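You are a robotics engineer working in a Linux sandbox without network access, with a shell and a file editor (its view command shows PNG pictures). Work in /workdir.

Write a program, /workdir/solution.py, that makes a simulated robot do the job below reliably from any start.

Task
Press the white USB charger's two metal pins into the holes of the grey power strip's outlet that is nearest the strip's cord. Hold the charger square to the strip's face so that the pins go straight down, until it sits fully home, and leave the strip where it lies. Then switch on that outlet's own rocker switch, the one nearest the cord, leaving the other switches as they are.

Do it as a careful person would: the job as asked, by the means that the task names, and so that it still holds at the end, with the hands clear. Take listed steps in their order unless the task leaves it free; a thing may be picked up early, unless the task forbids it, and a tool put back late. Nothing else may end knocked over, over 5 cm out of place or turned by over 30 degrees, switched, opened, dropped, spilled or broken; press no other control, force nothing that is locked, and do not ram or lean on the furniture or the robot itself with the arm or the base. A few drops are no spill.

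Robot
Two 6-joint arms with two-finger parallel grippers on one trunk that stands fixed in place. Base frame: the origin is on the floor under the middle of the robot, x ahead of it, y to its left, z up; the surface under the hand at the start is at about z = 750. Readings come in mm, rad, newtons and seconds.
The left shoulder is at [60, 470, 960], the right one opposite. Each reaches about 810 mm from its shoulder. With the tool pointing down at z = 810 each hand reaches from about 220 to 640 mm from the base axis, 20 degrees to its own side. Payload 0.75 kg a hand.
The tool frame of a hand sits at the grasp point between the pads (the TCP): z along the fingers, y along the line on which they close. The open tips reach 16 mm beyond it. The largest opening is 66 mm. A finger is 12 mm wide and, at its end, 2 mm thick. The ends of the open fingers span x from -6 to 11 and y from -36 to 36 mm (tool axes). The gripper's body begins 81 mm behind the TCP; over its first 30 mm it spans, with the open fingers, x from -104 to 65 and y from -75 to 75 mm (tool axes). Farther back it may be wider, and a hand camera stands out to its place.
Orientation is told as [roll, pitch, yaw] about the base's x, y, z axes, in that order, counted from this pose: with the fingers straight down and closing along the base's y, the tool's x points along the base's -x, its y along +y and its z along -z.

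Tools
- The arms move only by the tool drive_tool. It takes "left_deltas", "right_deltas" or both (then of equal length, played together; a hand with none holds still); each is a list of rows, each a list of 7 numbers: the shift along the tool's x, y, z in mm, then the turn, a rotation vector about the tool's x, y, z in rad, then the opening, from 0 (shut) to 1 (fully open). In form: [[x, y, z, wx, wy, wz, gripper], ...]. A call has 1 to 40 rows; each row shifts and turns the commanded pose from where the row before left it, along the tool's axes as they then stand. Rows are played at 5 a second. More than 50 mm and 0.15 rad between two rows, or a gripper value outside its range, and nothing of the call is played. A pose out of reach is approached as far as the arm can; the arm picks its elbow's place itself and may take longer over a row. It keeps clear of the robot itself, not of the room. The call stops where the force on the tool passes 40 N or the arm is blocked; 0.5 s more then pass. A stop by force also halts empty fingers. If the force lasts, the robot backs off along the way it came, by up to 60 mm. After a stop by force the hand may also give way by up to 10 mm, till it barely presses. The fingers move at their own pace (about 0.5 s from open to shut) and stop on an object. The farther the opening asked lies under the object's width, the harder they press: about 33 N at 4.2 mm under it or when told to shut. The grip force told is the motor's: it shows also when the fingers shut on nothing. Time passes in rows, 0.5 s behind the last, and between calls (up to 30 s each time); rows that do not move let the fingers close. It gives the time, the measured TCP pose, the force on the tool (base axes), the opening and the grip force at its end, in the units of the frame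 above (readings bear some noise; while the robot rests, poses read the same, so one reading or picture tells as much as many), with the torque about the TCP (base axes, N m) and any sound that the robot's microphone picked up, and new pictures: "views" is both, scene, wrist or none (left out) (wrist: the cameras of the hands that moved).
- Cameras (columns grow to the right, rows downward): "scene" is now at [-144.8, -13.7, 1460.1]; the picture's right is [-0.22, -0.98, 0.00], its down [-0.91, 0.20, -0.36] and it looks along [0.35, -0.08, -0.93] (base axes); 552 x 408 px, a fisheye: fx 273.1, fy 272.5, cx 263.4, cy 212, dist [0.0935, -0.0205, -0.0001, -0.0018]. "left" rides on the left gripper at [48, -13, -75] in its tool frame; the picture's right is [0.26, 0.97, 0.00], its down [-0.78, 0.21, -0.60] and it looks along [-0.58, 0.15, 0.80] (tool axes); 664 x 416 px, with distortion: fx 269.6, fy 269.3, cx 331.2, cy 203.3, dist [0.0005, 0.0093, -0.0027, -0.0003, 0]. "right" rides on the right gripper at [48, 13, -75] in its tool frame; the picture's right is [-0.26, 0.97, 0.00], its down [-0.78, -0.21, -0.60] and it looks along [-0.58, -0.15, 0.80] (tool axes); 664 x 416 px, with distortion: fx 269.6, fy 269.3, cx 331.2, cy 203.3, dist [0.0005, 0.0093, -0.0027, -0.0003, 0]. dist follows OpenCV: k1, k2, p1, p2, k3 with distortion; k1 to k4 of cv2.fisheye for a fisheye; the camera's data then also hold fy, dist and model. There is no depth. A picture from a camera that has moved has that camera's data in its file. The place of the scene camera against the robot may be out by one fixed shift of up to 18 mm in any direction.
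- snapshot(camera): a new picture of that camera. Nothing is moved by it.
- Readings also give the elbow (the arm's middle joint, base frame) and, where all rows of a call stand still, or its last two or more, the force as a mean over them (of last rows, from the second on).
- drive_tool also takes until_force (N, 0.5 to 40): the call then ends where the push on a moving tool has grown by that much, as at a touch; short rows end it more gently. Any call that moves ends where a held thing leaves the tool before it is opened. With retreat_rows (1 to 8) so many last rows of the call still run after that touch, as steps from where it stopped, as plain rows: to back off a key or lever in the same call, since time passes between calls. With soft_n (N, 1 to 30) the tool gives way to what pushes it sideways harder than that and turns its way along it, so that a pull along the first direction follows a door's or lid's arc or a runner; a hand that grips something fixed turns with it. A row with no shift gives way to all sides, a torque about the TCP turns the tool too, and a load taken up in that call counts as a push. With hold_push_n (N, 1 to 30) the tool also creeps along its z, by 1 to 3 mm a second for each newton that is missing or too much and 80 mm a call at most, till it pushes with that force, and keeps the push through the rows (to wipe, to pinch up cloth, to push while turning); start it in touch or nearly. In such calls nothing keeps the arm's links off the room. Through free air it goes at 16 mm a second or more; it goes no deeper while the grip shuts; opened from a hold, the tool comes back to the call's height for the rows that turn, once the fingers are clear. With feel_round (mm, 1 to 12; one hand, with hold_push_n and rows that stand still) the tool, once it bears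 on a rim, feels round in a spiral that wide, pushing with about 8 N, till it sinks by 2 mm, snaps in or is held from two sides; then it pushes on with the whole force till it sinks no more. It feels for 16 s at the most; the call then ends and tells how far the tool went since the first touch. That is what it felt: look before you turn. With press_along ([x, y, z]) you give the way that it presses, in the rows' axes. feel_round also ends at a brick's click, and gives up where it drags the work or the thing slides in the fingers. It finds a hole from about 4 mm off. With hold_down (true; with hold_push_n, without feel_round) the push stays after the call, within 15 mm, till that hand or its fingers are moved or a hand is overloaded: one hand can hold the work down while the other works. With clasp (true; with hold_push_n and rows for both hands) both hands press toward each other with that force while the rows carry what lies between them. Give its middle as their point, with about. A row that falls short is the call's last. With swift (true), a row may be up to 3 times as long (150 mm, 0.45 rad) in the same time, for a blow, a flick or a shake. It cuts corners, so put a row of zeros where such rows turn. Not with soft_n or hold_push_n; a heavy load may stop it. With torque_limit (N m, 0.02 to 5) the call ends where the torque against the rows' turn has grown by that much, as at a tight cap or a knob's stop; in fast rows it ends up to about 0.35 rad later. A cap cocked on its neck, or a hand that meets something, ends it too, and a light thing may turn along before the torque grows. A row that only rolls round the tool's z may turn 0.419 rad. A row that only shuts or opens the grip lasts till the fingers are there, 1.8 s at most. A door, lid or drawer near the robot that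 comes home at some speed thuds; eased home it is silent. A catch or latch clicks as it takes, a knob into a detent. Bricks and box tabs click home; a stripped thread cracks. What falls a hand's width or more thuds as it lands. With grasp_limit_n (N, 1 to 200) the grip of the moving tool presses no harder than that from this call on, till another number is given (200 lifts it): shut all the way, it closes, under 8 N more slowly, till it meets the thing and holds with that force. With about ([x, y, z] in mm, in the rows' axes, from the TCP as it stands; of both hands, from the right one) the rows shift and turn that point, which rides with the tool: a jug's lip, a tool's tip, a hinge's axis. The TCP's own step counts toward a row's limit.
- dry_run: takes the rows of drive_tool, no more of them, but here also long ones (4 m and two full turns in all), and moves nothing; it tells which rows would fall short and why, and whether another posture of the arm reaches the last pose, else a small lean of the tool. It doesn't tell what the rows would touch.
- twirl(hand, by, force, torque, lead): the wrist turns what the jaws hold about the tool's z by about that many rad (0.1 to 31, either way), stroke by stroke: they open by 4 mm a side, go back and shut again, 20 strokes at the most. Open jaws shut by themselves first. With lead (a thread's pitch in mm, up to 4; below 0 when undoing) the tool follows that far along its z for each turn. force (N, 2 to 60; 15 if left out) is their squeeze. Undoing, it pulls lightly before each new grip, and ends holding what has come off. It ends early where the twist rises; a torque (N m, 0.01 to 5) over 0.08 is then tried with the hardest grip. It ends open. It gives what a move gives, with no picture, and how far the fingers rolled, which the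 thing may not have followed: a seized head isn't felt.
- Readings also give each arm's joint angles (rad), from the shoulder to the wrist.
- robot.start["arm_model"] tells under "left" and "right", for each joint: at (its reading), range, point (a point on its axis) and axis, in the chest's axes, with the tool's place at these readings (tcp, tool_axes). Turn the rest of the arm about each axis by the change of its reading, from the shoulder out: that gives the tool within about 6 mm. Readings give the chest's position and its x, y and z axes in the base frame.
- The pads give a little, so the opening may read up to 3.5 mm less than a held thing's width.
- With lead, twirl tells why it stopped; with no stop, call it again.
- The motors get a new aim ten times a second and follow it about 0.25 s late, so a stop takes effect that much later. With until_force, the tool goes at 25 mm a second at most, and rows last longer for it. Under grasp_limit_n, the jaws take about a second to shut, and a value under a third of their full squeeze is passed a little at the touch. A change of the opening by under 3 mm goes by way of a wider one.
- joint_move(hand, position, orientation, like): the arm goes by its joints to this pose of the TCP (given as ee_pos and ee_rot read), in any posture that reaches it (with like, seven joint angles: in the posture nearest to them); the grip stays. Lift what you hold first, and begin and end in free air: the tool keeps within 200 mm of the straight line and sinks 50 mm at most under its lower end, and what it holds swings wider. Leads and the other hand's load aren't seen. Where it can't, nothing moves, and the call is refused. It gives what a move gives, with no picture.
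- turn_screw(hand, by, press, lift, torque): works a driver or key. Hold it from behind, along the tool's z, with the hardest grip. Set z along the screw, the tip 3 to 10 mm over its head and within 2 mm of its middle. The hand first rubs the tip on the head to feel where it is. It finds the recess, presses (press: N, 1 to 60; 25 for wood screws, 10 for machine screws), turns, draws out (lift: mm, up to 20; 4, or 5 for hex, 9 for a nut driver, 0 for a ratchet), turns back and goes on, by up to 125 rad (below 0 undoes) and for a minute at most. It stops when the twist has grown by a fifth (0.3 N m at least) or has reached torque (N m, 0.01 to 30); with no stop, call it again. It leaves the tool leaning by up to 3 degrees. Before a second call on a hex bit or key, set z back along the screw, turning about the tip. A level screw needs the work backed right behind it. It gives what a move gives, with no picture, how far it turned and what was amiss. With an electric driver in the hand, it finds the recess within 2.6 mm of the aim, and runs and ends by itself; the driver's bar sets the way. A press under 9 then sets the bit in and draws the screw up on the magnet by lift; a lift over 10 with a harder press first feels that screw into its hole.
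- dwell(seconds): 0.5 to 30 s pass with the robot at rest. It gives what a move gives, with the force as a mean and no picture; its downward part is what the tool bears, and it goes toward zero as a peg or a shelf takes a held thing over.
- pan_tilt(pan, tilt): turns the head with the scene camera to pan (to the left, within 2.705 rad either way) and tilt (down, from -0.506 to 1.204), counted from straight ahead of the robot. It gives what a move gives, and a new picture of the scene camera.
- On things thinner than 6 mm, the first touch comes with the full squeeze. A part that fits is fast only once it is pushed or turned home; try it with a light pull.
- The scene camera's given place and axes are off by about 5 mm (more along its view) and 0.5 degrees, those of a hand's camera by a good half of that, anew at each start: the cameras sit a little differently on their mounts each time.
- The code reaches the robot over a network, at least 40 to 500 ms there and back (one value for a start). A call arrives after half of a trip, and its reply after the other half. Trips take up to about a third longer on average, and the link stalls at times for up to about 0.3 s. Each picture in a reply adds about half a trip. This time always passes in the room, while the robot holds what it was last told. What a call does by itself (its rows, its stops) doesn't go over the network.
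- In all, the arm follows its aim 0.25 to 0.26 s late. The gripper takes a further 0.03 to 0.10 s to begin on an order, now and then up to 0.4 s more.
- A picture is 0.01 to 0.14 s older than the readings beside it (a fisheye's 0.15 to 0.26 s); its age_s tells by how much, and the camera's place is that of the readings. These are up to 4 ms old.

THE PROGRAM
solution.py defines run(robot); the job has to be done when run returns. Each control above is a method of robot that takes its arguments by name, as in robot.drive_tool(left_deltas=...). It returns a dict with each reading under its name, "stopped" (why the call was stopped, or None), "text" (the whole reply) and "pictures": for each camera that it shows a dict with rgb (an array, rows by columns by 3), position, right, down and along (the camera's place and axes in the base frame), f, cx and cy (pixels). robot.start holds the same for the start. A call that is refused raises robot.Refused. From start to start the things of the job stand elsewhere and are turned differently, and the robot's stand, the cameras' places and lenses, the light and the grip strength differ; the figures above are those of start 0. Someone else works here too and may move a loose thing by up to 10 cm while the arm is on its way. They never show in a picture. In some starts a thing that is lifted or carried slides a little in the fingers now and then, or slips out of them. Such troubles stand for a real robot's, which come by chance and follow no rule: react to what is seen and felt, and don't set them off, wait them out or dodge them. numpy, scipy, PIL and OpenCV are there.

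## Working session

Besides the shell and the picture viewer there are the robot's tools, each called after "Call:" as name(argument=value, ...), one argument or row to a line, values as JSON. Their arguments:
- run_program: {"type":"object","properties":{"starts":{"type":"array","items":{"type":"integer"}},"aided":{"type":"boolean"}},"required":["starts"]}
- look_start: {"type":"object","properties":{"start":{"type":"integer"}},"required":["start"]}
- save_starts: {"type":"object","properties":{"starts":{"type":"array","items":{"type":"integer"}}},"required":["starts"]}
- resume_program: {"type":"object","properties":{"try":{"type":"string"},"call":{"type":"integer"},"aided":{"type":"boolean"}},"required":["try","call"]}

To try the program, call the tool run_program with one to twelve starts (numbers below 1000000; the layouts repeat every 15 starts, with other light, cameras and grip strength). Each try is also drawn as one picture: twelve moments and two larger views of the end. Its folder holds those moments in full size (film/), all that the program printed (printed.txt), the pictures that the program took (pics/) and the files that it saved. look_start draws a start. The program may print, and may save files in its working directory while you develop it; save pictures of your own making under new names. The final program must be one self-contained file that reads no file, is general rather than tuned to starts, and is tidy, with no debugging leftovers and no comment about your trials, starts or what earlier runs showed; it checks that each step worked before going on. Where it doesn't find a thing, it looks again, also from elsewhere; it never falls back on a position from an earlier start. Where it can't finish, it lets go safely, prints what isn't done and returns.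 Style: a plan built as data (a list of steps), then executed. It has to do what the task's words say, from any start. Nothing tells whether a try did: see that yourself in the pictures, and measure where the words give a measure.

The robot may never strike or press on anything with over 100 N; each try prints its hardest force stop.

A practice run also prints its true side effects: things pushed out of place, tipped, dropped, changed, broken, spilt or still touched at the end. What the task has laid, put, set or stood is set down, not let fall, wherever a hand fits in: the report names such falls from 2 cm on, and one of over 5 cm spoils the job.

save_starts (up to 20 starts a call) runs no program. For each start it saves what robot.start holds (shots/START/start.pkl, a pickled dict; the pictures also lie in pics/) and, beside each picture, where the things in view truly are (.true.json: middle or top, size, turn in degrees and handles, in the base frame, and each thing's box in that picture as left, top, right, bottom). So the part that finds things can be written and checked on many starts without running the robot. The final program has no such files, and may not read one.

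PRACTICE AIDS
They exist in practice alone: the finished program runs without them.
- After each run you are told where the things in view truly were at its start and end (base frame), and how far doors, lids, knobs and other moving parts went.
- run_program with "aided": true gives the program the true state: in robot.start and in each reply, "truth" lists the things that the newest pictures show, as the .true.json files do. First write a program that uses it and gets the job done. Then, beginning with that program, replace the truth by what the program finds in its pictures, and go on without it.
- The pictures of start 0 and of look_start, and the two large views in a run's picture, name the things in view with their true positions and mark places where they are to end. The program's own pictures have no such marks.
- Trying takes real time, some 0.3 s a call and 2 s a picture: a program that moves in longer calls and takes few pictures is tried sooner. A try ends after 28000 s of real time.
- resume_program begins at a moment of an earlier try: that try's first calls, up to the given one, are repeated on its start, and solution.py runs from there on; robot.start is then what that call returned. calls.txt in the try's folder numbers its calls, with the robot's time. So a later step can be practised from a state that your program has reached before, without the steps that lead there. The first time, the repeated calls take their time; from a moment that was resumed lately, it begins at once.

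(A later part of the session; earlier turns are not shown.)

```bash
cd /workdir; cat src/a_head.py src/b_vision.py
```

```text
"""Plug the USB charger into the outlet nearest the strip's cord and switch that outlet on.

The arms calibrate themselves on the strip's hole pattern. The charger is then found, laid handy
if need be, taken with a leaning hand, turned pins down and steered into the holes by the hand's
camera. Lengths are in mm, angles in rad, poses are 4 x 4 matrices in the base frame.

Strip frame: origin on the face, between the two pin holes of the outlet nearest the cord; x away
from the cord, y away from the rockers, z up. Charger frame: origin between the roots of the pins,
z toward its back; it coincides with the strip frame when the charger is home.
"""
from collections import namedtuple
from contextlib import suppress
from copy import copy
from itertools import product

import cv2
import numpy as np
from scipy.ndimage import distance_transform_edt, gaussian_filter1d, map_coordinates
from scipy.optimize import least_squares
from scipy.spatial.transform import Rotation

X, Y, Z = np.eye(3)
DEG = np.pi / 180
TABLE_Z = 750.0

STRIP_HEIGHT = 33.0
STRIP_BOX = ((-77, -50.5, -STRIP_HEIGHT), (235, 13.5, 0))
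ROCKERS_BOX = ((-10, -43, 0), (182, -31, 5.5))
CORD_BOX = ((-120, -28, -STRIP_HEIGHT), (-77, -9, -8))
OUTLET_PITCH = 43.0
HOLES = np.array([(OUTLET_PITCH * k + x, y, 0) for k in range(5)
                  for x, y in ((-9.5, 0), (9.5, 0), (0, -15))])
LAMPS = np.array([(OUTLET_PITCH * k, -37, 3.5) for k in range(5)])
ROCKER_END = np.array([5.5, -37, 3.0])  # where the rocker is pressed, as it stands once it is on
ROCKER_TILT = 11 * DEG

BODY_MIDDLE = np.array([0, -6.6, 20.0])
BODY_HALF = np.array([16, 19, 20.0])
BODY_ROUNDING = 5.5
PIN_X, PIN_LENGTH, PIN_RADIUS = 9.5, 13.0, 1.75

FULL_GAP = 66.0
PLATFORM_BOX = ((-400, -700, 0), (176, 700, 835))
WORK_AREA = ((200, -420), (760, 460))


class Trouble(Exception):
    """A step did not give the result that it checks for."""


# ---------------------------------------------------------------- geometry

def pose(rotation=np.eye(3), position=(0, 0, 0)):
    rotation, position = np.asarray(rotation, float), np.asarray(position, float)
    result = np.zeros(np.broadcast_shapes(rotation.shape[:-2], position.shape[:-1]) + (4, 4))
    result[..., :3, :3], result[..., :3, 3], result[..., 3, 3] = rotation, position, 1
    return result


def shift(vector):
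    return pose(position=vector)


def turn(vector):
    vector = np.asarray(vector, float)
    matrices = Rotation.from_rotvec(vector.reshape(-1, 3)).as_matrix()
    return pose(matrices.reshape(vector.shape[:-1] + (3, 3)))


def spin(axis, angle):
    cross, angle = np.cross(np.eye(3), axis), np.asarray(angle, float)[..., None, None]
    return pose(np.eye(3) + np.sin(angle) * cross + (1 - np.cos(angle)) * (cross @ cross))


def inv(frame):
    rotation = np.swapaxes(frame[..., :3, :3], -1, -2)
    return pose(rotation, -(rotation @ frame[..., :3, 3:])[..., 0])


def carry(frame, points):
    """Points of a frame, told in the frame's parent."""
    points = np.asarray(points, float)
    if points.ndim == 1:
        return frame[..., :3, :3] @ points + frame[..., :3, 3]
    return points @ np.swapaxes(frame[..., :3, :3], -1, -2) + frame[..., None, :3, 3]


def pack(frame):
    """A pose as six numbers: shift, then rotation vector."""
    turns = Rotation.from_matrix(frame[..., :3, :3].reshape(-1, 3, 3)).as_rotvec()
    return np.concatenate([frame[..., :3, 3], turns.reshape(frame.shape[:-2] + (3,))], axis=-1)


def unpack(six):
    return shift(six[..., :3]) @ turn(six[..., 3:])


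def norm(vectors):
    return np.linalg.norm(vectors, axis=-1)


def unit(vectors):
    return vectors / norm(vectors)[..., None]


def apart(first, second):
    """Distance and angle between two poses."""
    six = pack(inv(first) @ second)
    return norm(six[..., :3]), norm(six[..., 3:])


def facing(z, y):
    """The orientation with this z axis whose y axis lies nearest to the given one."""
    z = unit(np.asarray(z, float))
    x = unit(np.cross(y, z))
    return pose(np.stack([x, np.cross(z, x), z], axis=-1))


def flat_pose(x, y, z, heading):
    return shift((x, y, z)) @ spin(Z, heading)


def heading_of(frame):
    return np.arctan2(frame[1, 0], frame[0, 0])


def box_corners(box):
    return np.array(list(product(*np.transpose(box))), float)


def circle(middle, radius):
    return middle + radius * spin(Z, np.arange(24) * 15 * DEG)[:, :3, 0]


def box_distance(points, box):
    low, high = np.asarray(box, float)
    beyond = np.maximum(low - points, points - high)
    return norm(np.maximum(beyond, 0)) + np.minimum(beyond.max(axis=-1), 0)


def body_distance(points):
    """Distance from the charger's rounded body, for points in the charger frame."""
    core = BODY_HALF - BODY_ROUNDING
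    return box_distance(points, (BODY_MIDDLE - core, BODY_MIDDLE + core)) - BODY_ROUNDING


def charger_parts():
    """Points on the charger's three convex parts: the body and the two pins."""
    k = np.arange(400) + 0.5
    height, around = 1 - k / 200, np.pi * (1 + 5 ** 0.5) * k
    radius = np.sqrt(1 - height ** 2)
    ball = np.column_stack([radius * np.cos(around), radius * np.sin(around), height])
    body = BODY_MIDDLE + np.sign(ball) * (BODY_HALF - BODY_ROUNDING) + BODY_ROUNDING * ball
    pin = np.where(ball[:, 2:] < 0, PIN_RADIUS * (ball + Z) - PIN_LENGTH * Z,
                   PIN_RADIUS * ball * (1, 1, 0))
    return body, pin - PIN_X * X, pin + PIN_X * X


PARTS = charger_parts()
CHARGER_POINTS = np.vstack(PARTS)
PIN_TIPS = np.array([(-PIN_X, 0, -PIN_LENGTH), (PIN_X, 0, -PIN_LENGTH)])
UPS = (Y, -Y, X, -X, -Z)  # the charger's directions that point up when it lies flat
SEATS = np.array([pose(), spin(Z, np.pi)])  # the two ways in which the pins fit the outlet
PROPPED = np.array([0, 0.5, 0.866])  # the same when it rests on its pins and an edge


def middle_height(up):
    """Height of the body's middle over the ground when the charger's direction `up` is on top."""
    return ((BODY_MIDDLE - CHARGER_POINTS) @ up).max()


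def resting(up, middle, heading):
    """Pose of the charger with its direction `up` on top and the body's middle at that place."""
    level = inv(facing(up, Y if abs(up[2]) > 0.5 else Z))
    return shift(middle) @ spin(Z, heading) @ level @ shift(-BODY_MIDDLE)


# ---------------------------------------------------------------- pictures

def camera_place(data):
    axes = np.column_stack([data["right"], data["down"], data["along"]])
    return pose(Rotation.from_matrix(axes).as_matrix(), data["position"])


def disc(size):
    return cv2.getStructuringElement(cv2.MORPH_ELLIPSE, (size, size))


def sample(image, pixels):
    return map_coordinates(image, [pixels[..., 1], pixels[..., 0]], order=1, mode="nearest")


class Picture:
    """A picture, its camera, and colour maps told against the table's colour.

    `warm` (log red/blue) is raised on the charger and much more on its pins; `pink` (log
    red/green) is lowered on the strip. Neither is changed much by shadows.
    """

    DARK = 42

    def __init__(self, data, place, tone=None):
        self.data, self.place = data, place
        self.rgb = np.asarray(data["rgb"], np.float32)
        self.focal = np.array([data["f"], data.get("fy", data["f"])])
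        self.centre = np.array([data["cx"], data["cy"]])
        soft = cv2.GaussianBlur(self.rgb, (0, 0), 0.8) + 4
        self.light = soft.mean(axis=2)
        warm, pink = np.log(soft[..., 0] / soft[..., 2]), np.log(soft[..., 0] / soft[..., 1])
        self.tone = self._table_tone(warm, pink) if tone is None else tone
        self.warm, self.pink = warm - self.tone[0], pink - self.tone[1]
        self.fingers = np.zeros(self.light.shape)

    def _table_tone(self, warm, pink):
        (x0, y0), (x1, y1) = WORK_AREA
        grid = np.array(list(product(range(x0 + 40, x1, 8), range(y0, y1, 8), [TABLE_Z])))
        pixels = self.see(grid)
        pixels = pixels[self.shows(pixels)]
        pixels = pixels[sample(self.light, pixels) > 1.3 * self.DARK]
        if len(pixels) < 100:
            raise Trouble("too little of the table is in view")
        return np.median(sample(warm, pixels)), np.median(sample(pink, pixels))

    def project(self, points):
        """Pixels of points given in the camera's frame."""
        x, y = np.moveaxis(points[..., :2] / np.maximum(points[..., 2:], 1.0), -1, 0)
        k, r2 = self.data.get("dist", np.zeros(5)), x * x + y * y
        if self.data.get("model") == "fisheye":
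            radius = np.sqrt(r2) + 1e-9
            angle = np.arctan(radius)
            scale = angle * np.polyval([*k[3::-1], 1], angle ** 2) / radius
            bent = x * scale, y * scale
        else:
            scale = 1 + r2 * (k[0] + r2 * (k[1] + r2 * k[4]))
            bent = (x * scale + 2 * k[2] * x * y + k[3] * (r2 + 2 * x * x),
                    y * scale + 2 * k[3] * x * y + k[2] * (r2 + 2 * y * y))
        return np.clip(np.stack(bent, axis=-1), -8, 8) * self.focal + self.centre

    def see(self, points):
        """Pixels of points given in the base frame."""
        return self.project(carry(inv(self.place), points))

    def shows(self, pixels, border=3):
        size = np.array(self.light.shape[::-1])
        return np.all((pixels >= border) & (pixels < size - border), axis=-1)

    def on_level(self, pixels, z):
        """Where the rays through these pixels meet the level z."""
        rays = np.concatenate([(pixels - self.centre) / self.focal, np.ones((len(pixels), 1))], 1)
        for _ in range(8):
            rays[:, :2] += (pixels - self.project(rays)) / self.focal
        rays = rays @ self.place[:3, :3].T
        eye = self.place[:3, 3]
        return eye + rays * (z - eye[2]) / np.minimum(rays[:, 2:], -0.02)

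    def cover(self, pixels):
        """Mask of the convex hull of these pixels."""
        mask = np.zeros(self.light.shape, np.uint8)
        cv2.fillConvexPoly(mask, cv2.convexHull(np.round(pixels * 8).astype(np.int32)), 1, shift=3)
        return mask

    def mask_fingers(self, mount, gap):
        """Marks the dark pixels that lie where the fingers stand at this opening."""
        hull = hand_points(gap)
        for side in (-1, 1):
            finger = carry(inv(mount), hull[(hull[:, 2] > -60) & (side * hull[:, 1] > 0)])
            near = cv2.dilate(self.cover(self.project(finger[finger[:, 2] > 5])), disc(21))
            self.fingers[(near > 0) & (self.light < self.DARK)] = 1


def blobs(mask):
    """The pixels of each connected part of a mask."""
    count, labels = cv2.connectedComponents(mask.astype(np.uint8))
    rows, columns = np.nonzero(labels)
    pixels, owner = np.column_stack([columns, rows]), labels[rows, columns]
    return [pixels[owner == k] for k in range(1, count)]


# ---------------------------------------------------------------- finding the strip

Sighting = namedtuple("Sighting", "pose spread holes")


def dark_spots(picture):
    """Centres of the small dark spots that lie on a bright, even ground."""
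    ground = cv2.morphologyEx(picture.light, cv2.MORPH_CLOSE, disc(25))
    depth = 1 - picture.light / ground
    _, labels, stats, _ = cv2.connectedComponentsWithStats((depth > 0.3).astype(np.uint8))
    spots = []
    for label, (x, y, width, height, area) in enumerate(stats):
        if not (3 <= area and 0.4 * width * height <= area and max(width, height) < 28
                and picture.shows(np.array([(x, y), (x + width, y + height)])).all()):
            continue
        window = np.s_[y - 3:y + height + 3, x - 3:x + width + 3]
        near = cv2.dilate((labels[window] == label).astype(np.uint8), disc(5))
        around = picture.light[window][cv2.dilate(near, disc(3)) > near]
        level = np.median(around)
        if level < 0.6 * picture.DARK or np.percentile(around, 5) < 0.68 * level:
            continue
        moments = cv2.moments(np.maximum(0.88 - picture.light[window] / level, 0) * near)
        if moments["m00"] > 1:
            spots.append((x - 3 + moments["m10"] / moments["m00"],
                          y - 3 + moments["m01"] / moments["m00"]))
    return np.reshape(spots, (-1, 2))


def strip_guesses(points):
    """Level poses of the strip that lay most holes on these points, the best first."""
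    flat, model = points[:, 0] + 1j * points[:, 1], HOLES[:, 0] + 1j * HOLES[:, 1]
    steps = (flat[None] - flat[:, None]) / OUTLET_PITCH
    first, second = np.nonzero(abs(np.log(abs(steps) + 1e-9)) < 0.25)
    scale = np.repeat(steps[first, second], 12)
    origin = np.repeat(flat[first], 12) - scale * np.tile(model[:12], len(first))
    laid = origin[:, None] + scale[:, None] * model
    misses = np.minimum(abs(laid[..., None] - flat).min(axis=2), 7).sum(axis=1)
    guesses = []
    for k in np.argsort(misses):
        if all(abs(laid[k] - other).max() > 15 for other, _ in guesses):
            guesses.append((laid[k], flat_pose(origin[k].real, origin[k].imag, points[0, 2],
                                               np.angle(scale[k]))))
        if len(guesses) == 8:
            break
    return guesses


def fit_strip(picture, spots, guess, laid, slack=(99, 99, 99, 0.3, 0.3, 0.3), fewest=6):
    """Fits the hole pattern to the spots, beginning with the holes laid at the given pixels."""
    start = inv(picture.place) @ guess
    six = np.zeros(6)
    for reach in (8, 4, 2, 1, 0.5):
        gaps = norm(laid[:, None] - spots)
        nearest = gaps.argmin(axis=1)
        used = (gaps.min(axis=1) < reach) & (gaps.argmin(axis=0)[nearest] == np.arange(len(laid)))
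        if used.sum() < fewest or np.ptp(HOLES[used, 1]) == 0:
            return None

        def misses(six):
            seen = picture.project(carry(start @ unpack(six), HOLES[used]))
            return np.concatenate([(seen - spots[nearest[used]]).ravel(), 0.1 * six / slack])

        fit = least_squares(misses, six, loss="soft_l1", f_scale=reach / 3, x_scale="jac")
        six = fit.x
        laid = picture.project(carry(start @ unpack(six), HOLES))
    spread = np.linalg.inv(fit.jac.T @ fit.jac) * 0.1 ** 2
    return Sighting(start @ unpack(six), spread, used)


def sight_strip(picture, level, expected=None):
    """The strip's pose in the camera's frame, from its holes, or None."""
    spots = dark_spots(picture)
    points = picture.on_level(spots, level)
    near = norm(points - picture.place[:3, 3]) < 600
    spots, points = spots[near], points[near]
    if len(spots) < 6:
        return None
    best, best_score = None, 5.5
    for laid, guess in strip_guesses(points):
        laid = np.column_stack([laid.real, laid.imag, np.full(len(laid), level)])
        sighting = fit_strip(picture, spots, guess, picture.see(laid))
        if sighting is None or (picture.place @ sighting.pose)[2, 2] < np.cos(14 * DEG):
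            continue
        pixels = picture.project(carry(sighting.pose, HOLES))
        blank = (~sighting.holes & picture.shows(pixels, 10) & (sample(picture.warm, pixels) < 0.05)
                 & (sample(picture.light, pixels) > 1.5 * picture.DARK))
        score = sighting.holes.sum() - blank.sum()
        if expected is not None and apart(expected, picture.place @ sighting.pose)[0] < 15:
            score += 1.5
        if score > best_score:
            best, best_score = sighting, score
    return best


def track_strip(picture, expected):
    """The same for a strip that lies within some millimetres of the expected pose."""
    spots = dark_spots(picture)
    if len(spots) < 4:
        return None
    guesses = shift(list(product(range(-7, 8), range(-7, 8), [0]))) @ expected
    laid = picture.see(carry(guesses, HOLES))
    best = np.minimum(norm(laid[:, :, None] - spots).min(axis=2), 4).sum(axis=1).argmin()
    return fit_strip(picture, spots, guesses[best], laid[best], (4, 4, 1.5, 0.01, 0.01, 0.02), 4)


def lamp_lit(picture, strip):
    """Whether the lamp in the outlet's own rocker shines, or None if it is not in view."""
    pixels = picture.see(carry(strip, circle(LAMPS[0], 4.5)))
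    if not picture.shows(pixels).all() or sample(picture.fingers, pixels).any():
        return None
    between = LAMPS[:4] * (1, 1, 0) + OUTLET_PITCH / 2 * X
    face = sample(picture.light, picture.see(carry(strip, between))).max()
    dbg("lamp", picture.light[picture.cover(pixels) > 0].max(), face, quiet=True)  # DEV
    return bool(picture.light[picture.cover(pixels) > 0].max() > min(1.55 * face, 235))


# ---------------------------------------------------------------- finding the charger

Match = namedtuple("Match", "pose body pins")
FINE = (3, 2, 2, 2)  # pixels within which edges are sought, in turn
NEAR, COARSE = (3, 3, 3, *FINE), (10, 7, 5, 3, 2, 2, 2)


def outline(picture, charger, with_pins):
    """Visible points of the charger's outline, their outward normals, and which are on pins."""
    eye = inv(charger)[:3, 3]
    found = []
    for index, part in enumerate(PARTS if with_pins else PARTS[:1]):
        pixels = picture.project(carry(charger, part))
        hull = cv2.convexHull(pixels.astype(np.float32), returnPoints=False)[:, 0]
        hull = np.append(hull, hull[0])
        sides = np.diff(pixels[hull], axis=0)
        walked = np.concatenate([[0], np.cumsum(norm(sides))])
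        steps = np.arange(0, walked[-1], 1.5 if index else 2.5)
        points = np.column_stack([np.interp(steps, walked, axis) for axis in part[hull].T])
        normals = unit(sides[np.searchsorted(walked, steps, "right") - 1][:, ::-1] * (1, -1))
        if index:
            rays = points[:, None] + unit(eye - points)[:, None] * np.arange(0, 50, 2.0)[:, None]
            clear = body_distance(rays).min(axis=1) > 0.8
            points, normals = points[clear], normals[clear]
        found.append((points, normals, np.full(len(points), index > 0)))
    return [np.concatenate(column) for column in zip(*found)]


def find_edges(picture, pixels, normals, on_pin, reach, held):
    """Offsets along the normals to the charger's edge, which were found, and which could be."""
    offsets = np.arange(-reach - 2.5, reach + 2.6, 0.25)
    lines = pixels[:, None] + normals[:, None] * offsets[:, None]
    lines = lines + np.multiply.outer((-1.2, 0, 1.2), normals[:, None, ::-1] * (1, -1))
    warm, light = (sample(image, lines).mean(axis=0) for image in (picture.warm, picture.light))
    lit = np.clip(light / picture.DARK * 2.5 - 1.7, 0, 1)
    inside = np.where(on_pin[:, None], np.clip((warm - 0.17) / 0.3, 0, 1),
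                      np.clip(warm / 0.09, 0, 1) * lit)
    drop = -4 * gaussian_filter1d(inside, 3.5, axis=1, order=1)
    drop[:, abs(offsets) > reach] = 0
    best = drop.argmax(axis=1)
    found = drop.max(axis=1) > 0.08
    if reach in FINE:
        colour = np.stack([sample(picture.rgb[..., c], lines).mean(axis=0) for c in range(3)], -1)
        slope = 4 * gaussian_filter1d(colour, 2.5, axis=1, order=1)
        strength = norm(slope) + 3 * abs(slope[..., 0] - slope[..., 2])
        strength[:, abs(offsets) > reach] = 0
        peak = strength.argmax(axis=1)
        sharp = ~on_pin & (strength.max(axis=1) > 7) & (abs(offsets[peak]) < reach)
        best, found = np.where(sharp, peak, best), found | sharp
    open_view = picture.shows(pixels, 4) & (on_pin | (warm.max(axis=1) < 0.35))
    if not held:
        open_view &= sample(picture.fingers, lines[1]).max(axis=1) < 0.5
    return offsets[best], found & open_view, open_view


def fit_charger(picture, guess, slack, held=False, with_pins=True, reaches=COARSE):
    """Draws the charger's outline onto the picture's edges; poses are in the camera's frame.

    `slack` tells how far the guess may be off along and about the charger's axes. The match tells
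    which share of the body's outline, and how many points of the pins', lie on an edge.
    """
    middle = shift(BODY_MIDDLE)
    charger, firmness = guess, np.diag(1 / np.asarray(slack, float) ** 2)
    for reach in reaches:
        if carry(charger, BODY_MIDDLE)[2] < 45 or not picture.shows(
                picture.project(carry(charger, BODY_MIDDLE))):
            return Match(guess, 0, 0)
        points, normals, on_pin = outline(picture, charger, with_pins)
        pixels = picture.project(carry(charger, points))
        offsets, found, open_view = find_edges(picture, pixels, normals, on_pin, reach, held)
        edges = pixels + normals * offsets[:, None]
        for _ in range(4):
            seen = carry(charger, points)
            misses = np.sum((edges - picture.project(seen)) * normals, axis=1)
            pull = np.column_stack([normals, -np.sum(normals * seen[:, :2], axis=1) / seen[:, 2]])
            pull = pull * picture.focal[0] / seen[:, 2:] @ charger[:3, :3]
            slopes = np.hstack([pull, np.cross(points - BODY_MIDDLE, pull)])
            weights = found * (1 + on_pin) / (1 + (misses / (0.3 * reach)) ** 2) / reach
            strayed = pack(inv(guess @ middle) @ charger @ middle)
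            step = np.linalg.solve(slopes.T * weights @ slopes + firmness,
                                   slopes.T @ (weights * misses) - firmness @ strayed)
            charger = charger @ middle @ unpack(step) @ inv(middle)
    hit = found & (abs(misses) < 1.1)
    body = hit[~on_pin].sum() / max(open_view[~on_pin].sum(), 0.6 * (~on_pin).sum())
    return Match(charger, body, hit[on_pin].sum() / max(open_view[on_pin].sum(), 8))


def merit(match):
    return match.body + 0.5 * match.pins


def slid_poses(picture, guess, axis, with_pins):
    """The likeliest poses to which the charger may have slid, across this axis and round it."""
    maps = np.log(picture.light + 15), picture.warm * (picture.light > picture.DARK)
    slopes = np.array([np.gradient(cv2.GaussianBlur(image, (0, 0), 1.5))[::-1] for image in maps])
    steps = np.array(list(product(np.arange(-12, 12.1, 1.5), repeat=2)))
    steps = steps @ (guess @ facing(axis, np.roll(axis, 1) + 0.1))[:3, :2].T
    found = []
    for angle in np.arange(-32, 33, 4) * DEG:
        turned = guess @ shift(BODY_MIDDLE) @ spin(axis, angle) @ shift(-BODY_MIDDLE)
        points, normals, on_pin = outline(picture, turned, with_pins)
        poses = shift(steps) @ turned
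        pixels = np.round(picture.project(carry(poses, points))).astype(int)
        x, y = np.moveaxis(np.clip(pixels, 0, np.array(picture.light.shape[::-1]) - 1), -1, 0)
        light, warm = np.einsum("mdsp,pd->msp", slopes[..., y, x], normals) / 0.03
        scores = np.where(on_pin, np.clip(-warm / 3, 0, 1), np.minimum(np.hypot(light, warm), 1))
        found.append((scores.mean(axis=1).max(), poses[scores.mean(axis=1).argmax()]))
    return [charger for _, charger in sorted(found, key=lambda item: -item[0])[:4]]


def refit_charger(picture, guess, axis, slack, held=False, with_pins=True):
    """Fits the charger where it was, or else where it may have slid to."""
    match = fit_charger(picture, guess, slack, held, with_pins, FINE)
    if match.body > 0.85 and (match.pins > 0.6 or not with_pins):
        return match
    return max(match, *(fit_charger(picture, slid, slack, held, with_pins, FINE)
                        for slid in slid_poses(picture, guess, axis, with_pins)), key=merit)


def colour_score(picture, charger):
    """How well the colours inside the charger's outline bear out this pose (camera's frame)."""
    body, *pins = (picture.project(carry(charger, part[::5])) for part in PARTS)
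    body = picture.cover(body) > 0
    pins = (picture.cover(pins[0]) | picture.cover(pins[1])) > 0
    if inv(charger)[2, 3] > 0:
        pins &= ~body
    score = 0.0
    for mask, level, weight in ((body & ~pins, 0.05, 1), (pins, 0.25, 5)):
        warm = picture.warm[mask][picture.light[mask] > picture.DARK]
        score += weight * np.clip(warm / level - 1, -1, 1).sum()
    return score


def resting_slack(up, tilt, height):
    upright = abs(up) > 0.7
    return np.concatenate([np.where(upright, height, 20), np.where(upright, 0.5, tilt)])


def sight_plugged(picture, strip, play):
    """Best match for the charger standing in the outlet, at any depth and either way round."""
    slack = (play, play, 5, 0.02, 0.02, 0.01)
    best = max((fit_charger(picture, strip @ seat @ shift(height * Z), slack, with_pins=False,
                            reaches=FINE)
                for seat, height in product(SEATS, np.arange(0, PIN_LENGTH, 2))), key=merit)
    return best


def sight_charger(picture, near, supports):
    """Pose of the charger that lies on one of the supporting levels near that place, or None."""
    mask = (picture.warm > 0.06) & (picture.light > picture.DARK)
    found = []
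    for blob in blobs(cv2.morphologyEx(mask.astype(np.uint8), cv2.MORPH_OPEN, disc(9))):
        pixel = blob.mean(axis=0)[None]
        middle = picture.on_level(pixel, supports[0] + 19)[0]
        area = len(blob) * (carry(inv(picture.place), middle)[2] / picture.focal[0]) ** 2
        if 700 < area < 5000 and norm(middle[:2] - near[:2]) < 130:
            found.append((norm(middle[:2] - near[:2]), pixel))
    for _, pixel in sorted(found, key=lambda item: item[0])[:3]:
        tried = []
        for level, up in product(supports, (*UPS, PROPPED)):
            middle = picture.on_level(pixel, level + middle_height(up))[0]
            guesses = inv(picture.place) @ resting(up, middle, np.arange(0, 360, 12) * DEG)
            scores = [colour_score(picture, guess) for guess in guesses]
            tried += [(fit_charger(picture, guesses[k], resting_slack(up, 0.02, 1.0)), up)
                      for k in np.argsort(scores)[-3:]]
        tried = sorted(tried, key=lambda item: -merit(item[0]))[:5]
        matches = [refit_charger(picture, match.pose, up, resting_slack(up, 0.02, 1.0))
                   for match, up in tried]
        if max(map(merit, matches)) < 1.0:
            matches += [fit_charger(picture, match.pose, (20, 20, 20, 0.5, 0.5, 0.5))
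                        for match in matches]
        best = max(matches, key=merit)
        if best.body > 0.6:
            other = best.pose @ shift(BODY_MIDDLE) @ SEATS[1] @ shift(-BODY_MIDDLE)
            up = (picture.place @ other)[2, :3]
            best = max(best, refit_charger(picture, other, up, resting_slack(up, 0.02, 1.0)), key=merit)
            matches.append(best)  # DEV
        dbg("   sighted", np.array([(m.body, m.pins) for m in matches]).ravel(), show=(picture, best.pose), quiet=True)  # DEV
        if best.body > 0.6 and best.pins > 0.4:
            return picture.place @ best.pose
    return None
```

```bash
cd /workdir; cat src/c_room.py src/d_arm.py
```

```text
# ---------------------------------------------------------------- the table from above

def on_table(picture, level, cell=4):
    """A grid over the work area on that level, and its pixels."""
    (x0, y0), (x1, y1) = WORK_AREA
    x, y = np.meshgrid(np.arange(x0, x1, cell), np.arange(y0, y1, cell), indexing="ij")
    grid = np.stack([x, y, np.full(x.shape, level)], axis=-1).astype(float)
    return grid, picture.see(grid)


def patches(picture, mask, level):
    """Middle, width and length of each patch of a mask, laid out on that level."""
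    grid, pixels = on_table(picture, level)
    laid = cv2.morphologyEx((sample(mask.astype(np.float32), pixels) > 0.5).astype(np.uint8),
                            cv2.MORPH_OPEN, disc(4))
    for blob in blobs(laid):
        points = grid[blob[:, 1], blob[:, 0]]
        yield (points.mean(axis=0), *np.sqrt(12 * abs(np.linalg.eigvalsh(np.cov(points[:, :2].T)))))


def strip_mask(scene):
    warm, pink = cv2.blur(scene.warm, (3, 3)), cv2.blur(scene.pink, (3, 3))
    return (warm - 2 * pink > 0.07) & (pink < -0.025) & (scene.light > scene.DARK)


def spot_strips(scene, level):
    """Rough middles of the patches in the scene picture that may be the strip, likeliest first."""
    fits = [(abs(width - 75) + abs(length - 320) / 3, middle)
            for middle, width, length in patches(scene, strip_mask(scene), level)
            if width > 35 and length > 150]
    return [middle for _, middle in sorted(fits, key=lambda fit: fit[0])]


def spot_chargers(scene, level):
    """The same for the charger."""
    ground = cv2.medianBlur(np.clip(scene.warm * 500 + 128, 0, 255).astype(np.uint8), 41)
    warm = scene.warm - (ground - 128.0) / 500
    fits = []
    for middle, width, length in patches(scene, (warm > 0.055) & (scene.light > scene.DARK), level):
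        inside, around = (scene.see(circle(middle, radius)) for radius in (8, 50))
        if 15 < width and length < 90 and np.median(sample(warm, inside)) < 0.3:
            crowded = np.mean(sample(scene.warm, around) > 0.07)
            fits.append((abs(width - 42) + abs(length - 52) / 2 + 60 * crowded, middle))
    return [middle for _, middle in sorted(fits, key=lambda fit: fit[0])]


def scene_error(scene, strip):
    """By how much the scene picture shows the strip away from where it lies."""
    votes = (strip_mask(scene) - 0.5) * (scene.light > scene.DARK)
    corners = carry(strip, box_corners(STRIP_BOX))
    errors = np.array(list(product(range(-30, 31, 2), range(-30, 31, 2), [0])))
    scores = [votes[scene.cover(scene.see(corners + error)) > 0].sum() for error in errors]
    return errors[np.argmax(scores)]


class Room:
    """What the hands must keep clear of: table, platform, strip and the clutter on the table."""

    CELL = 4
    LAYERS = ((0, 4), (14, 40), (56, 145))  # what may reach the first height is given the second

    def __init__(self):
        self.table, self.strip, self.charger, self.clutter = TABLE_Z, None, None, []

    def bare(self):
        """The same room without the charger."""
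        room = copy(self)
        room.charger = None
        return room

    def map_clutter(self, scene, charger=None):
        """Takes whatever is not bare table, strip or charger in the scene picture for clutter."""
        warm, pink = cv2.blur(scene.warm, (3, 3)), cv2.blur(scene.pink, (3, 3))
        odd = (abs(warm - 2 * pink) > 0.075) | (abs(warm) > 0.13) | (scene.light < scene.DARK)
        for blob in blobs(scene.light < scene.DARK):
            if 200 < len(blob) < 3000:  # a dark frame may hide a lighter inside
                odd |= scene.cover(blob) > 0
        known = [] if self.strip is None else [carry(self.strip, box_corners(STRIP_BOX))]
        known += [] if charger is None else [carry(charger, CHARGER_POINTS)]
        for points in known:
            odd &= cv2.dilate(scene.cover(scene.see(points)), disc(13)) == 0
        odd = cv2.morphologyEx(odd.astype(np.uint8), cv2.MORPH_OPEN, disc(2))
        bulky = cv2.morphologyEx(odd, cv2.MORPH_OPEN, disc(7))
        self.clutter = []
        for least, height in self.LAYERS:
            filled = True
            for z in np.linspace(0, least, 5):
                grid, pixels = on_table(scene, self.table + z, self.CELL)
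                filled &= sample((bulky if least else odd).astype(np.float32), pixels) > 0.5
            filled &= grid[..., 0] > PLATFORM_BOX[1][0] + 84  # nearer, the platform hides the table
            for blob in blobs(filled):
                filled[blob[:, 1], blob[:, 0]] = len(blob) > least * 0.6
            if filled.any():
                self.clutter.append((height, distance_transform_edt(~filled) * self.CELL))

    def distance(self, points, with_table=True):
        """Distance of points from the nearest obstacle."""
        height = points[..., 2] - self.table
        nearest = box_distance(points, PLATFORM_BOX)
        if with_table:
            nearest = np.minimum(nearest, height)
        if self.strip is not None:
            local = carry(inv(self.strip), points)
            for box in (STRIP_BOX, ROCKERS_BOX, CORD_BOX):
                nearest = np.minimum(nearest, box_distance(local, box))
        if self.charger is not None:
            nearest = np.minimum(nearest, body_distance(carry(inv(self.charger), points)))
        for top, beside in self.clutter:
            cells = np.round((points[..., :2] - WORK_AREA[0]) / self.CELL).astype(int)
            inside = np.clip(cells, 0, np.array(beside.shape) - 1)
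            sideways = beside[inside[..., 0], inside[..., 1]] + norm(cells - inside) * self.CELL
            nearest = np.minimum(nearest, np.hypot(sideways, np.maximum(height - top, 0)) - 3)
        return nearest


# ---------------------------------------------------------------- the arms

def hand_points(gap):
    """Points on the hand's hull in the tool frame, for this opening (or for each of several)."""
    fingers = np.array([(x, side * depth, z, side / 2) for z, half_width, thickness in (
        (16, 6, 2), (4, 10, 6), (-10, 15, 10), (-20, 19, 13), (-30, 23, 16), (-52, 30, 22),
        (-80, 24, 22)) for side in (-1, 1) for x, depth in (
            (0, thickness), *product((-half_width, half_width), (0, thickness)))])
    rail = product((-22, 22), (-76, -40, 0, 40, 76), (-81, -104), [0])
    camera = product((42, 66), (-24, 24), (-74, -97), [0])
    motor = product((-105, -65), (-26, 26), (-102, -135), [0])
    wrist = product((-32, 32), (-28, 28), (-150, -220), [0])
    points = np.vstack([fingers, *rail, *camera, *motor, *wrist])
    return points[:, :3] + np.multiply.outer(gap, np.outer(points[:, 3], Y))


class Arm:
    """One arm: its kinematics, its calibration and its motion.

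    Joint vectors are motor readings; the links truly stand at these plus `offsets`.
    """

    LOW = np.array([-3.054, -1.815, 0.38, -3.054, -1.832, -3.054])
    HIGH = np.array([3.054, 1.221, 3.106, 3.054, 2.199, 3.054])
    UPPER_ARM, FOREARM, HAND = np.array([60, 0, 300.0]), 300.0, 199.8
    STRETCHED = 1.05  # with the elbow straighter than this, friction alone may trip the force stop
    STIFFNESS = np.array([130, 130, 130, 65, 65, 65]) * 1e3  # N mm / rad
    LEVER = np.array([500, 550, 400, 150, 200, 40.0])  # about how many mm a joint moves the work

    def __init__(self, robot, name):
        self.robot, self.name = robot, name
        self.sign = 1 if name == "right" else -1
        self.shoulder = np.add(robot.start["chest position"], (60, -470 * self.sign, 0))
        self.offsets, self.extra_lag = np.zeros(6), np.zeros((2, 6))
        self.tone, self.opening = None, 1.0
        self.note(robot.start)
        self.aim, self.lag = self.joints, self.usual_lag(self.joints)
        self.mount = inv(self.forward(self.joints)) @ camera_place(robot.start["pictures"][name])
        self.given_mount = self.mount

    # kinematics

    def elbow(self, joints):
        q = np.moveaxis(joints, -1, 0)
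        return (shift(self.shoulder) @ spin(Z, self.sign * q[0]) @ spin(Y, q[1])
                @ shift(self.UPPER_ARM) @ spin(Y, q[2]))

    def forward(self, joints):
        q = np.moveaxis(joints, -1, 0)
        return (self.elbow(joints) @ shift(self.FOREARM * Z) @ spin(Z, self.sign * q[3])
                @ spin(Y, q[4]) @ spin(Z, self.sign * q[5]) @ shift(self.HAND * Z))

    def inverse(self, tools):
        """Joints for each pose, with the wrist bent either way (second last axis)."""
        wrist = carry(tools, -self.HAND * Z) - self.shoulder
        upper, crook = norm(self.UPPER_ARM), np.arctan2(*self.UPPER_ARM[::2])
        cosine = (norm(wrist) ** 2 - upper ** 2 - self.FOREARM ** 2) / (2 * upper * self.FOREARM)
        bend = np.arccos(np.clip(cosine, -1, 1))
        waist = np.arctan2(wrist[..., 1], wrist[..., 0])
        lean = (np.arctan2(norm(wrist[..., :2]), wrist[..., 2])
                - np.arctan2(self.FOREARM * np.sin(bend), upper + self.FOREARM * np.cos(bend)))
        rest = spin(Y, -lean - bend) @ spin(Z, -waist) @ tools
        return np.stack([np.stack([
            self.sign * waist, lean - crook, bend + crook,
            self.sign * np.arctan2(way * rest[..., 1, 2], way * rest[..., 0, 2]),
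            way * np.arccos(np.clip(rest[..., 2, 2], -1, 1)),
            self.sign * np.arctan2(way * rest[..., 2, 1], -way * rest[..., 2, 0])], axis=-1)
            for way in (1, -1)], axis=-2)

    def postures(self, tools):
        return self.inverse(tools) - self.offsets

    def play_left(self, joints):
        """Angle by which the joints are from the nearest end of their range."""
        return np.minimum(joints - self.LOW, self.HIGH - joints).min(axis=-1)

    def tool_at(self, joints):
        return self.forward(joints + self.offsets)

    @property
    def tool(self):
        return self.tool_at(self.joints)

    def stretch(self, joints):
        """How far the wrist is out from the shoulder: 0 drawn in, about 1 at full reach."""
        wrist = carry(self.forward(joints), -self.HAND * Z) - self.shoulder
        return np.maximum(norm(wrist[..., :2]) / 300 - 1, 0)

    def usual_lag(self, joints):
        """By how much friction keeps each joint behind its command, turning down and turning up."""
        drawn_in = 1e-3 * np.array([(-2.5, -12, -10, -4, -4, -3), (2.5, 14, 7, 4, 6, 3)])
        loaded = np.outer((-0.036, -0.01), np.eye(6)[1]) + self.extra_lag
        return drawn_in + np.multiply.outer(self.stretch(joints), loaded)

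    def strain(self, joints, point, force):
        """How far the commands must lead the joints to exert this force at a point of the tool."""
        moved = carry(self.tool_at(joints + 1e-4 * np.eye(6)), point)
        return (moved - carry(self.tool_at(joints), point)) @ force / 1e-4 / self.STIFFNESS

    def clearance(self, room, joints, gap, with_table=True):
        """Room that hand and forearm have to spare, beyond a margin that grows from the TCP."""
        hull, tools = hand_points(gap), self.tool_at(joints)
        hand = room.distance(carry(tools, hull), with_table) - 1.5 - 0.07 * norm(hull)
        forearm = carry(self.elbow(joints + self.offsets), np.outer((100, 170, 240, 300), Z))
        return np.minimum(hand.min(axis=-1), room.distance(forearm).min(axis=-1) - 55)

    def effort(self, room, tools, gap, rise=0.0):
        """How cramped the arm is at each pose and this far above it (infinite: it can't be there).

        Also gives the joints for the upper pose.
        """
        low, high = self.postures(tools), self.postures(shift(rise * Z) @ tools)
        play = np.minimum(self.play_left(low), self.play_left(high)) - 0.04
        play = np.minimum(play, np.minimum(abs(low[..., 4]), abs(high[..., 4])) - 0.12)
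        play = np.where(abs(low - high).max(axis=-1) < 0.7, play, -1)
        way = (np.minimum(play, 0.2) - 0.005 * abs(low[..., 3])).argmax(axis=-1)
        index = (*np.indices(way.shape), way)
        low, high, play = low[index], high[index], play[index]
        effort, good, gap = np.full(play.shape, np.inf), play > 0, np.broadcast_to(gap, play.shape)
        good[good] = self.clearance(room, low[good], gap[good]) > 0
        straight = np.maximum(self.STRETCHED - low[good][:, 2], 0)
        effort[good] = (0.1 / (play[good] + 0.03) + (straight / 0.25) ** 2
                        + 6 / (self.clearance(room, low[good], gap[good], with_table=False) + 2))
        return effort, high

    # readings

    def note(self, reply):
        self.reply = reply
        rotation = Rotation.from_euler("xyz", reply[self.name + "_ee_rot"]).as_matrix()
        read = pose(rotation * (-1, 1, -1), reply[self.name + "_ee_pos"])
        coarse = np.delete(reply[self.name + "_joint angles"], 2)
        fine = min(self.inverse(read), key=lambda joints: norm(joints - coarse))
        self.joints = fine if abs(fine - coarse).max() < 0.03 else coarse
        self.gap = reply[self.name + "_finger_gap"]

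    def look(self):
        self.note(self.robot.drive_tool(**{self.name + "_deltas": [[0] * 6 + [self.opening]]},
                                        views="wrist"))
        picture = Picture(self.reply["pictures"][self.name], self.tool @ self.mount, self.tone)
        picture.mask_fingers(self.mount, max(self.gap, 1.0))
        self.tone = picture.tone
        return picture

    # motion

    def drive(self, rows, **options):
        rows = [[*map(float, row), self.opening] for row in rows]
        self.note(self.robot.drive_tool(**{self.name + "_deltas": rows}, **options))
        return self.reply["stopped"]

    def rows_along(self, path):
        """Rows that command these joint vectors one after the other, split where too long."""
        steps = [self.aim]
        for joints in path:
            distance, angle = apart(self.forward(steps[-1]), self.forward(joints))
            count = int(max(distance / 42, angle / 0.135)) + 1
            steps += list(np.linspace(steps[-1], joints, count + 1)[1:])
        tools = self.forward(np.array(steps))
        return pack(inv(tools[:-1]) @ tools[1:])

    def follow(self, path, pressing=False):
        """Commands these joint vectors; tells False if that was cut short in a harmless way.

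        Harmless are a force stop while pressing or with the arm stretched, and a row that falls
        short as the wrist passes through straight, where the calls are kept short.
        """
        rows = self.rows_along([*path, path[-1]])
        straight = abs(np.array(path)[:, 4]).min() < 0.12
        for part in np.array_split(rows, np.ceil(len(rows) / (8 if straight else 40))):
            stopped = self.drive(part) or ("out of reach" in self.reply["text"] and "out of reach")
            if stopped:
                dbg("STOPPED", stopped, self.joints, self.tool[:3, 3])  # DEV
                self.aim = self.joints
                if ("force" in stopped and (pressing or self.joints[2] < self.STRETCHED)
                        or "reach" in stopped and straight):
                    return False
                raise Trouble(f"the {self.name} arm fell short: {stopped}")
        self.aim = path[-1]
        distance, angle = apart(self.forward(self.aim), self.forward(self.joints))
        if distance > 70 or angle > 10 * DEG:
            self.aim = self.joints
            raise Trouble(f"the {self.name} arm is not where it was sent")
        return True

    def set_gap(self, gap):
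        self.opening = gap / FULL_GAP
        self.drive(np.zeros((3, 6)))

    def at_heights(self, path, heights):
        """The path with the shoulder turned so that the TCP keeps to these heights."""
        path = path.copy()
        for _ in range(4):
            places = self.tool_at(path)[:, :3, 3]
            reach = np.maximum(norm(places[:, :2] - self.shoulder[:2]), 150)
            path[:, 1] = np.minimum(path[:, 1] + (places[:, 2] - heights) / reach, self.HIGH[1])
        return path

    def way_to(self, room, goal, load):
        """The lowest clear way to these joints, as one joint vector for each row."""
        ends = np.array([self.joints, goal])
        levels = self.tool_at(ends)[:, 2, 3]
        share = np.linspace(0, 1, 161)
        for rise in (None, 0, 25, 50, 80, 120, 170, 230):
            if rise is None:
                along, heights = share, np.interp(share, (0, 1), levels)
            else:
                along = np.interp(share, (0.2, 0.8), (0, 1))
                top = levels.max() + rise
                heights = np.interp(share, (0, 0.2, 0.8, 1), (levels[0], top, top, levels[1]))
            path = self.at_heights(ends[0] + np.outer(along, ends[1] - ends[0]), heights)
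            tools = self.tool_at(path)
            spare = self.clearance(room, path, max(self.gap, self.opening * FULL_GAP))
            if load is not None:
                spare = np.minimum(spare, room.distance(carry(tools, load)).min(axis=1))
            distance, angle = apart(tools[:-1], tools[1:])
            swing = abs(np.diff(path, axis=0)).max(axis=1)
            time = np.cumsum([0, *np.maximum(distance / 28, np.maximum(angle, swing) / 0.11)])
            wanted = np.minimum(18, np.minimum(spare[0] + 3 * time,
                                               spare[-1] + 3 * (time[-1] - time)) - 3)
            if np.all(spare >= wanted):
                ticks = np.linspace(0, time[-1], int(time[-1] * 1.25) + 3)
                dbg("     way", self.name, rise, "spare", spare.min(), "to", goal, quiet=True)  # DEV
                return np.column_stack([np.interp(ticks, time, joint) for joint in path.T])
        raise Trouble(f"no clear way for the {self.name} arm")

    def travel(self, room, goal, load=None):
        """Goes to these joints, keeping clear; `load` holds points of what is carried."""
        for _ in range(4):
            path = self.way_to(room, goal, load)
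            way = np.clip(np.diff(path, axis=0) / 0.004, -1, 1)
            down, up = np.moveaxis(self.usual_lag(path[1:]), 1, 0)
            if self.follow(path[1:] + (up + down + way * (up - down)) / 2):
                miss = np.clip(path[-1] - self.joints, -0.015, 0.015)
                self.extra_lag += 0.5 * self.stretch(goal) * miss * (way[-1] == [[-1], [1]])
                self.lag = self.usual_lag(goal)
                dbg("     travel", self.name, self.tool[:3, 3] - self.tool_at(path[-1])[:3, 3], quiet=True)  # DEV
                return
        raise Trouble(f"the {self.name} arm is stopped again and again")

    def hover(self, room, tool, gap, rise, load=None):
        """Goes to so far above a pose, in a posture from which it can come straight down to it."""
        effort, joints = self.effort(room, tool[None], gap, rise)
        if effort[0] == np.inf:
            raise Trouble(f"there is no room for the {self.name} hand there")
        self.travel(room, joints[0], load)

    def line(self, target, stride):
        """Joint vectors along the straight way to a pose, in the present posture."""
        six = pack(inv(self.tool) @ target)
        count = int(max(norm(six[:3]) / stride, norm(six[3:]) / 0.05)) + 1
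        path = [self.joints]
        for choices in self.postures(self.tool @ unpack(np.outer(np.arange(1, count + 1) / count, six))):
            path.append(min(choices, key=lambda joints: norm(joints - path[-1])))
        path = np.array(path)
        if self.play_left(path[-1]) < -0.02 or abs(np.diff(path, axis=0)).max() > 0.6:
            raise Trouble(f"the {self.name} arm can't reach there")
        return path[1:]

    def glide(self, target, within=1.0, tries=5, stride=6):
        """Goes straight to a pose; each joint's command leads by what its friction holds back."""
        for _ in range(tries):
            start, path = self.joints, self.line(target, stride)
            miss = path[-1] - start
            live = abs(miss) * self.LEVER > within / 3
            side, joints = (miss > 0).astype(int), np.arange(6)
            if not self.follow(np.where(live, path + self.lag[side, joints],
                                        start + self.lag.mean(axis=0))):
                continue
            usual = np.diff(self.usual_lag(start), axis=0)[0]
            stuck = (self.joints - start) / np.where(live, miss, 1) < 0.25
            seen = self.aim - self.joints + stuck * np.sign(miss) * 0.03 * usual
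            seen = np.clip(seen, -1.2 * usual - 0.02, 1.2 * usual + 0.02)
            span = np.clip((seen - self.lag[1 - side, joints]) * np.sign(miss),
                           0.5 * usual, 1.5 * usual)
            self.lag[side[live], joints[live]] = seen[live]
            self.lag[1 - side[live], joints[live]] = (seen - np.sign(miss) * span)[live]
            distance = norm((self.tool - target)[:3, 3] * (1, 1, 0.6))
            angle = apart(self.tool, target)[1]
            dbg("     glide", self.name, self.tool[:3, 3] - target[:3, 3], angle / DEG, "dq", 1e3 * (self.joints - path[-1]), "lag", 1e3 * (self.aim - self.joints), quiet=True)  # DEV
            if distance < within and angle < within * DEG:
                return

    def bear(self, target, point, force):
        """Goes straight toward a pose, set to bear down with this force at a point of the tool."""
        path = self.line(target, 1.5)
        way = np.clip((path[-1] - self.joints) * self.LEVER / 0.5, -1, 1)
        down, up = self.lag
        path = path + (up + down + way * (up - down)) / 2 + self.strain(self.joints, point, -force * Z)
        return self.follow([*path, path[-1], path[-1]], pressing=True)

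    def press(self, target, point, most, force=0.0):
        """Presses a point of the tool down toward where the target pose has it.

        The force is raised wherever the point stalls, up to `most`.
        """
        for _ in range(20):
            height = (carry(self.tool, point) - carry(target, point))[2]
            if not self.bear(shift(max(height - 3, 0) * Z) @ target, point, force):
                return
            left = (carry(self.tool, point) - carry(target, point))[2]
            dbg("     press", force, carry(self.tool, point) - carry(target, point), self.reply[self.name + "_force"], [l for l in self.reply["text"].split("\n") if "heard" in l], quiet=True)  # DEV
            if height - left < 0.8:
                if force >= most:
                    return
                force = min(force + (1.5 if force < 3 else 3), most)

    def ease(self):
        """Takes the force off, staying in place."""
        self.follow(np.linspace(self.aim, self.joints + self.lag.mean(axis=0), 4)[1:], pressing=True)

    def rise(self, height):
        self.glide(shift(height * Z) @ self.tool, within=6, tries=3)

    def views(self, room, points, elevations, distances):
        """Joints from which the camera sees all these points beyond the fingertips."""
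        around, up, away, roll = np.array(list(product(
            np.arange(0, 360, 20) * DEG, np.array(elevations) * DEG, distances,
            np.arange(-80, 81, 20) * DEG))).T
        sight = -np.column_stack([np.cos(around) * np.cos(up), np.sin(around) * np.cos(up),
                                  np.sin(up)])
        level = np.column_stack([np.sin(around), -np.cos(around), 0 * around])
        aimed = facing(self.mount[:3, :3] @ (0, -0.42, 1), Y)
        tools = (shift(points.mean(axis=0) - sight * away[:, None]) @ facing(sight, level)
                 @ spin(Z, roll) @ inv(aimed) @ shift(-self.mount[:3, 3]))
        seen = carry(inv(tools @ self.mount), points)
        framed = abs(seen[..., :2] / seen[..., 2:] - (0, -0.42)) < (0.9, 0.26)
        tools = tools[framed.all(axis=(1, 2))]
        effort, joints = self.effort(room, tools, FULL_GAP)
        good = (effort < np.inf) & (joints[:, 4] > 0)
        good[good] = self.clearance(room, joints[good], FULL_GAP) > 25
        easiest = np.argsort(effort[good])
        return joints[good][easiest[:max(np.sum(effort[good] < 1.2), 20)]]


def calibrate(arms, records, strip):
    """Fits joint offsets and camera mounts to sightings of the strip; gives its pose and the misfit."""
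    def unfold(values):
        for arm, own in zip(arms, values[4:].reshape(-1, 12)):
            arm.offsets, arm.mount = own[:6], arm.given_mount @ unpack(own[6:])
        return flat_pose(*values[:4])

    rough = np.diag([0.7] * 3 + [0.2 * DEG] * 3) ** 2
    weights = [np.linalg.cholesky(np.linalg.inv(seen.spread + rough)).T for _, _, seen in records]
    usual = np.tile([1.5 * DEG] * 3 + [3 * DEG] * 3 + [3, 3, 6] + [0.4 * DEG] * 3, len(arms))

    def misses(values):
        lying = unfold(values)
        views = [weight @ pack(inv(arm.tool_at(joints) @ arm.mount @ seen.pose) @ lying)
                 for (arm, joints, seen), weight in zip(records, weights)]
        return np.concatenate([*views, values[4:] / usual, [(values[2] - TABLE_Z - STRIP_HEIGHT) / 3]])

    start = np.concatenate([strip[:3, 3], [heading_of(strip)], np.zeros(12 * len(arms))])
    fit = least_squares(misses, start, x_scale="jac")
    return unfold(fit.x), norm(fit.fun[:6 * len(records)].reshape(-1, 6)).max()
```

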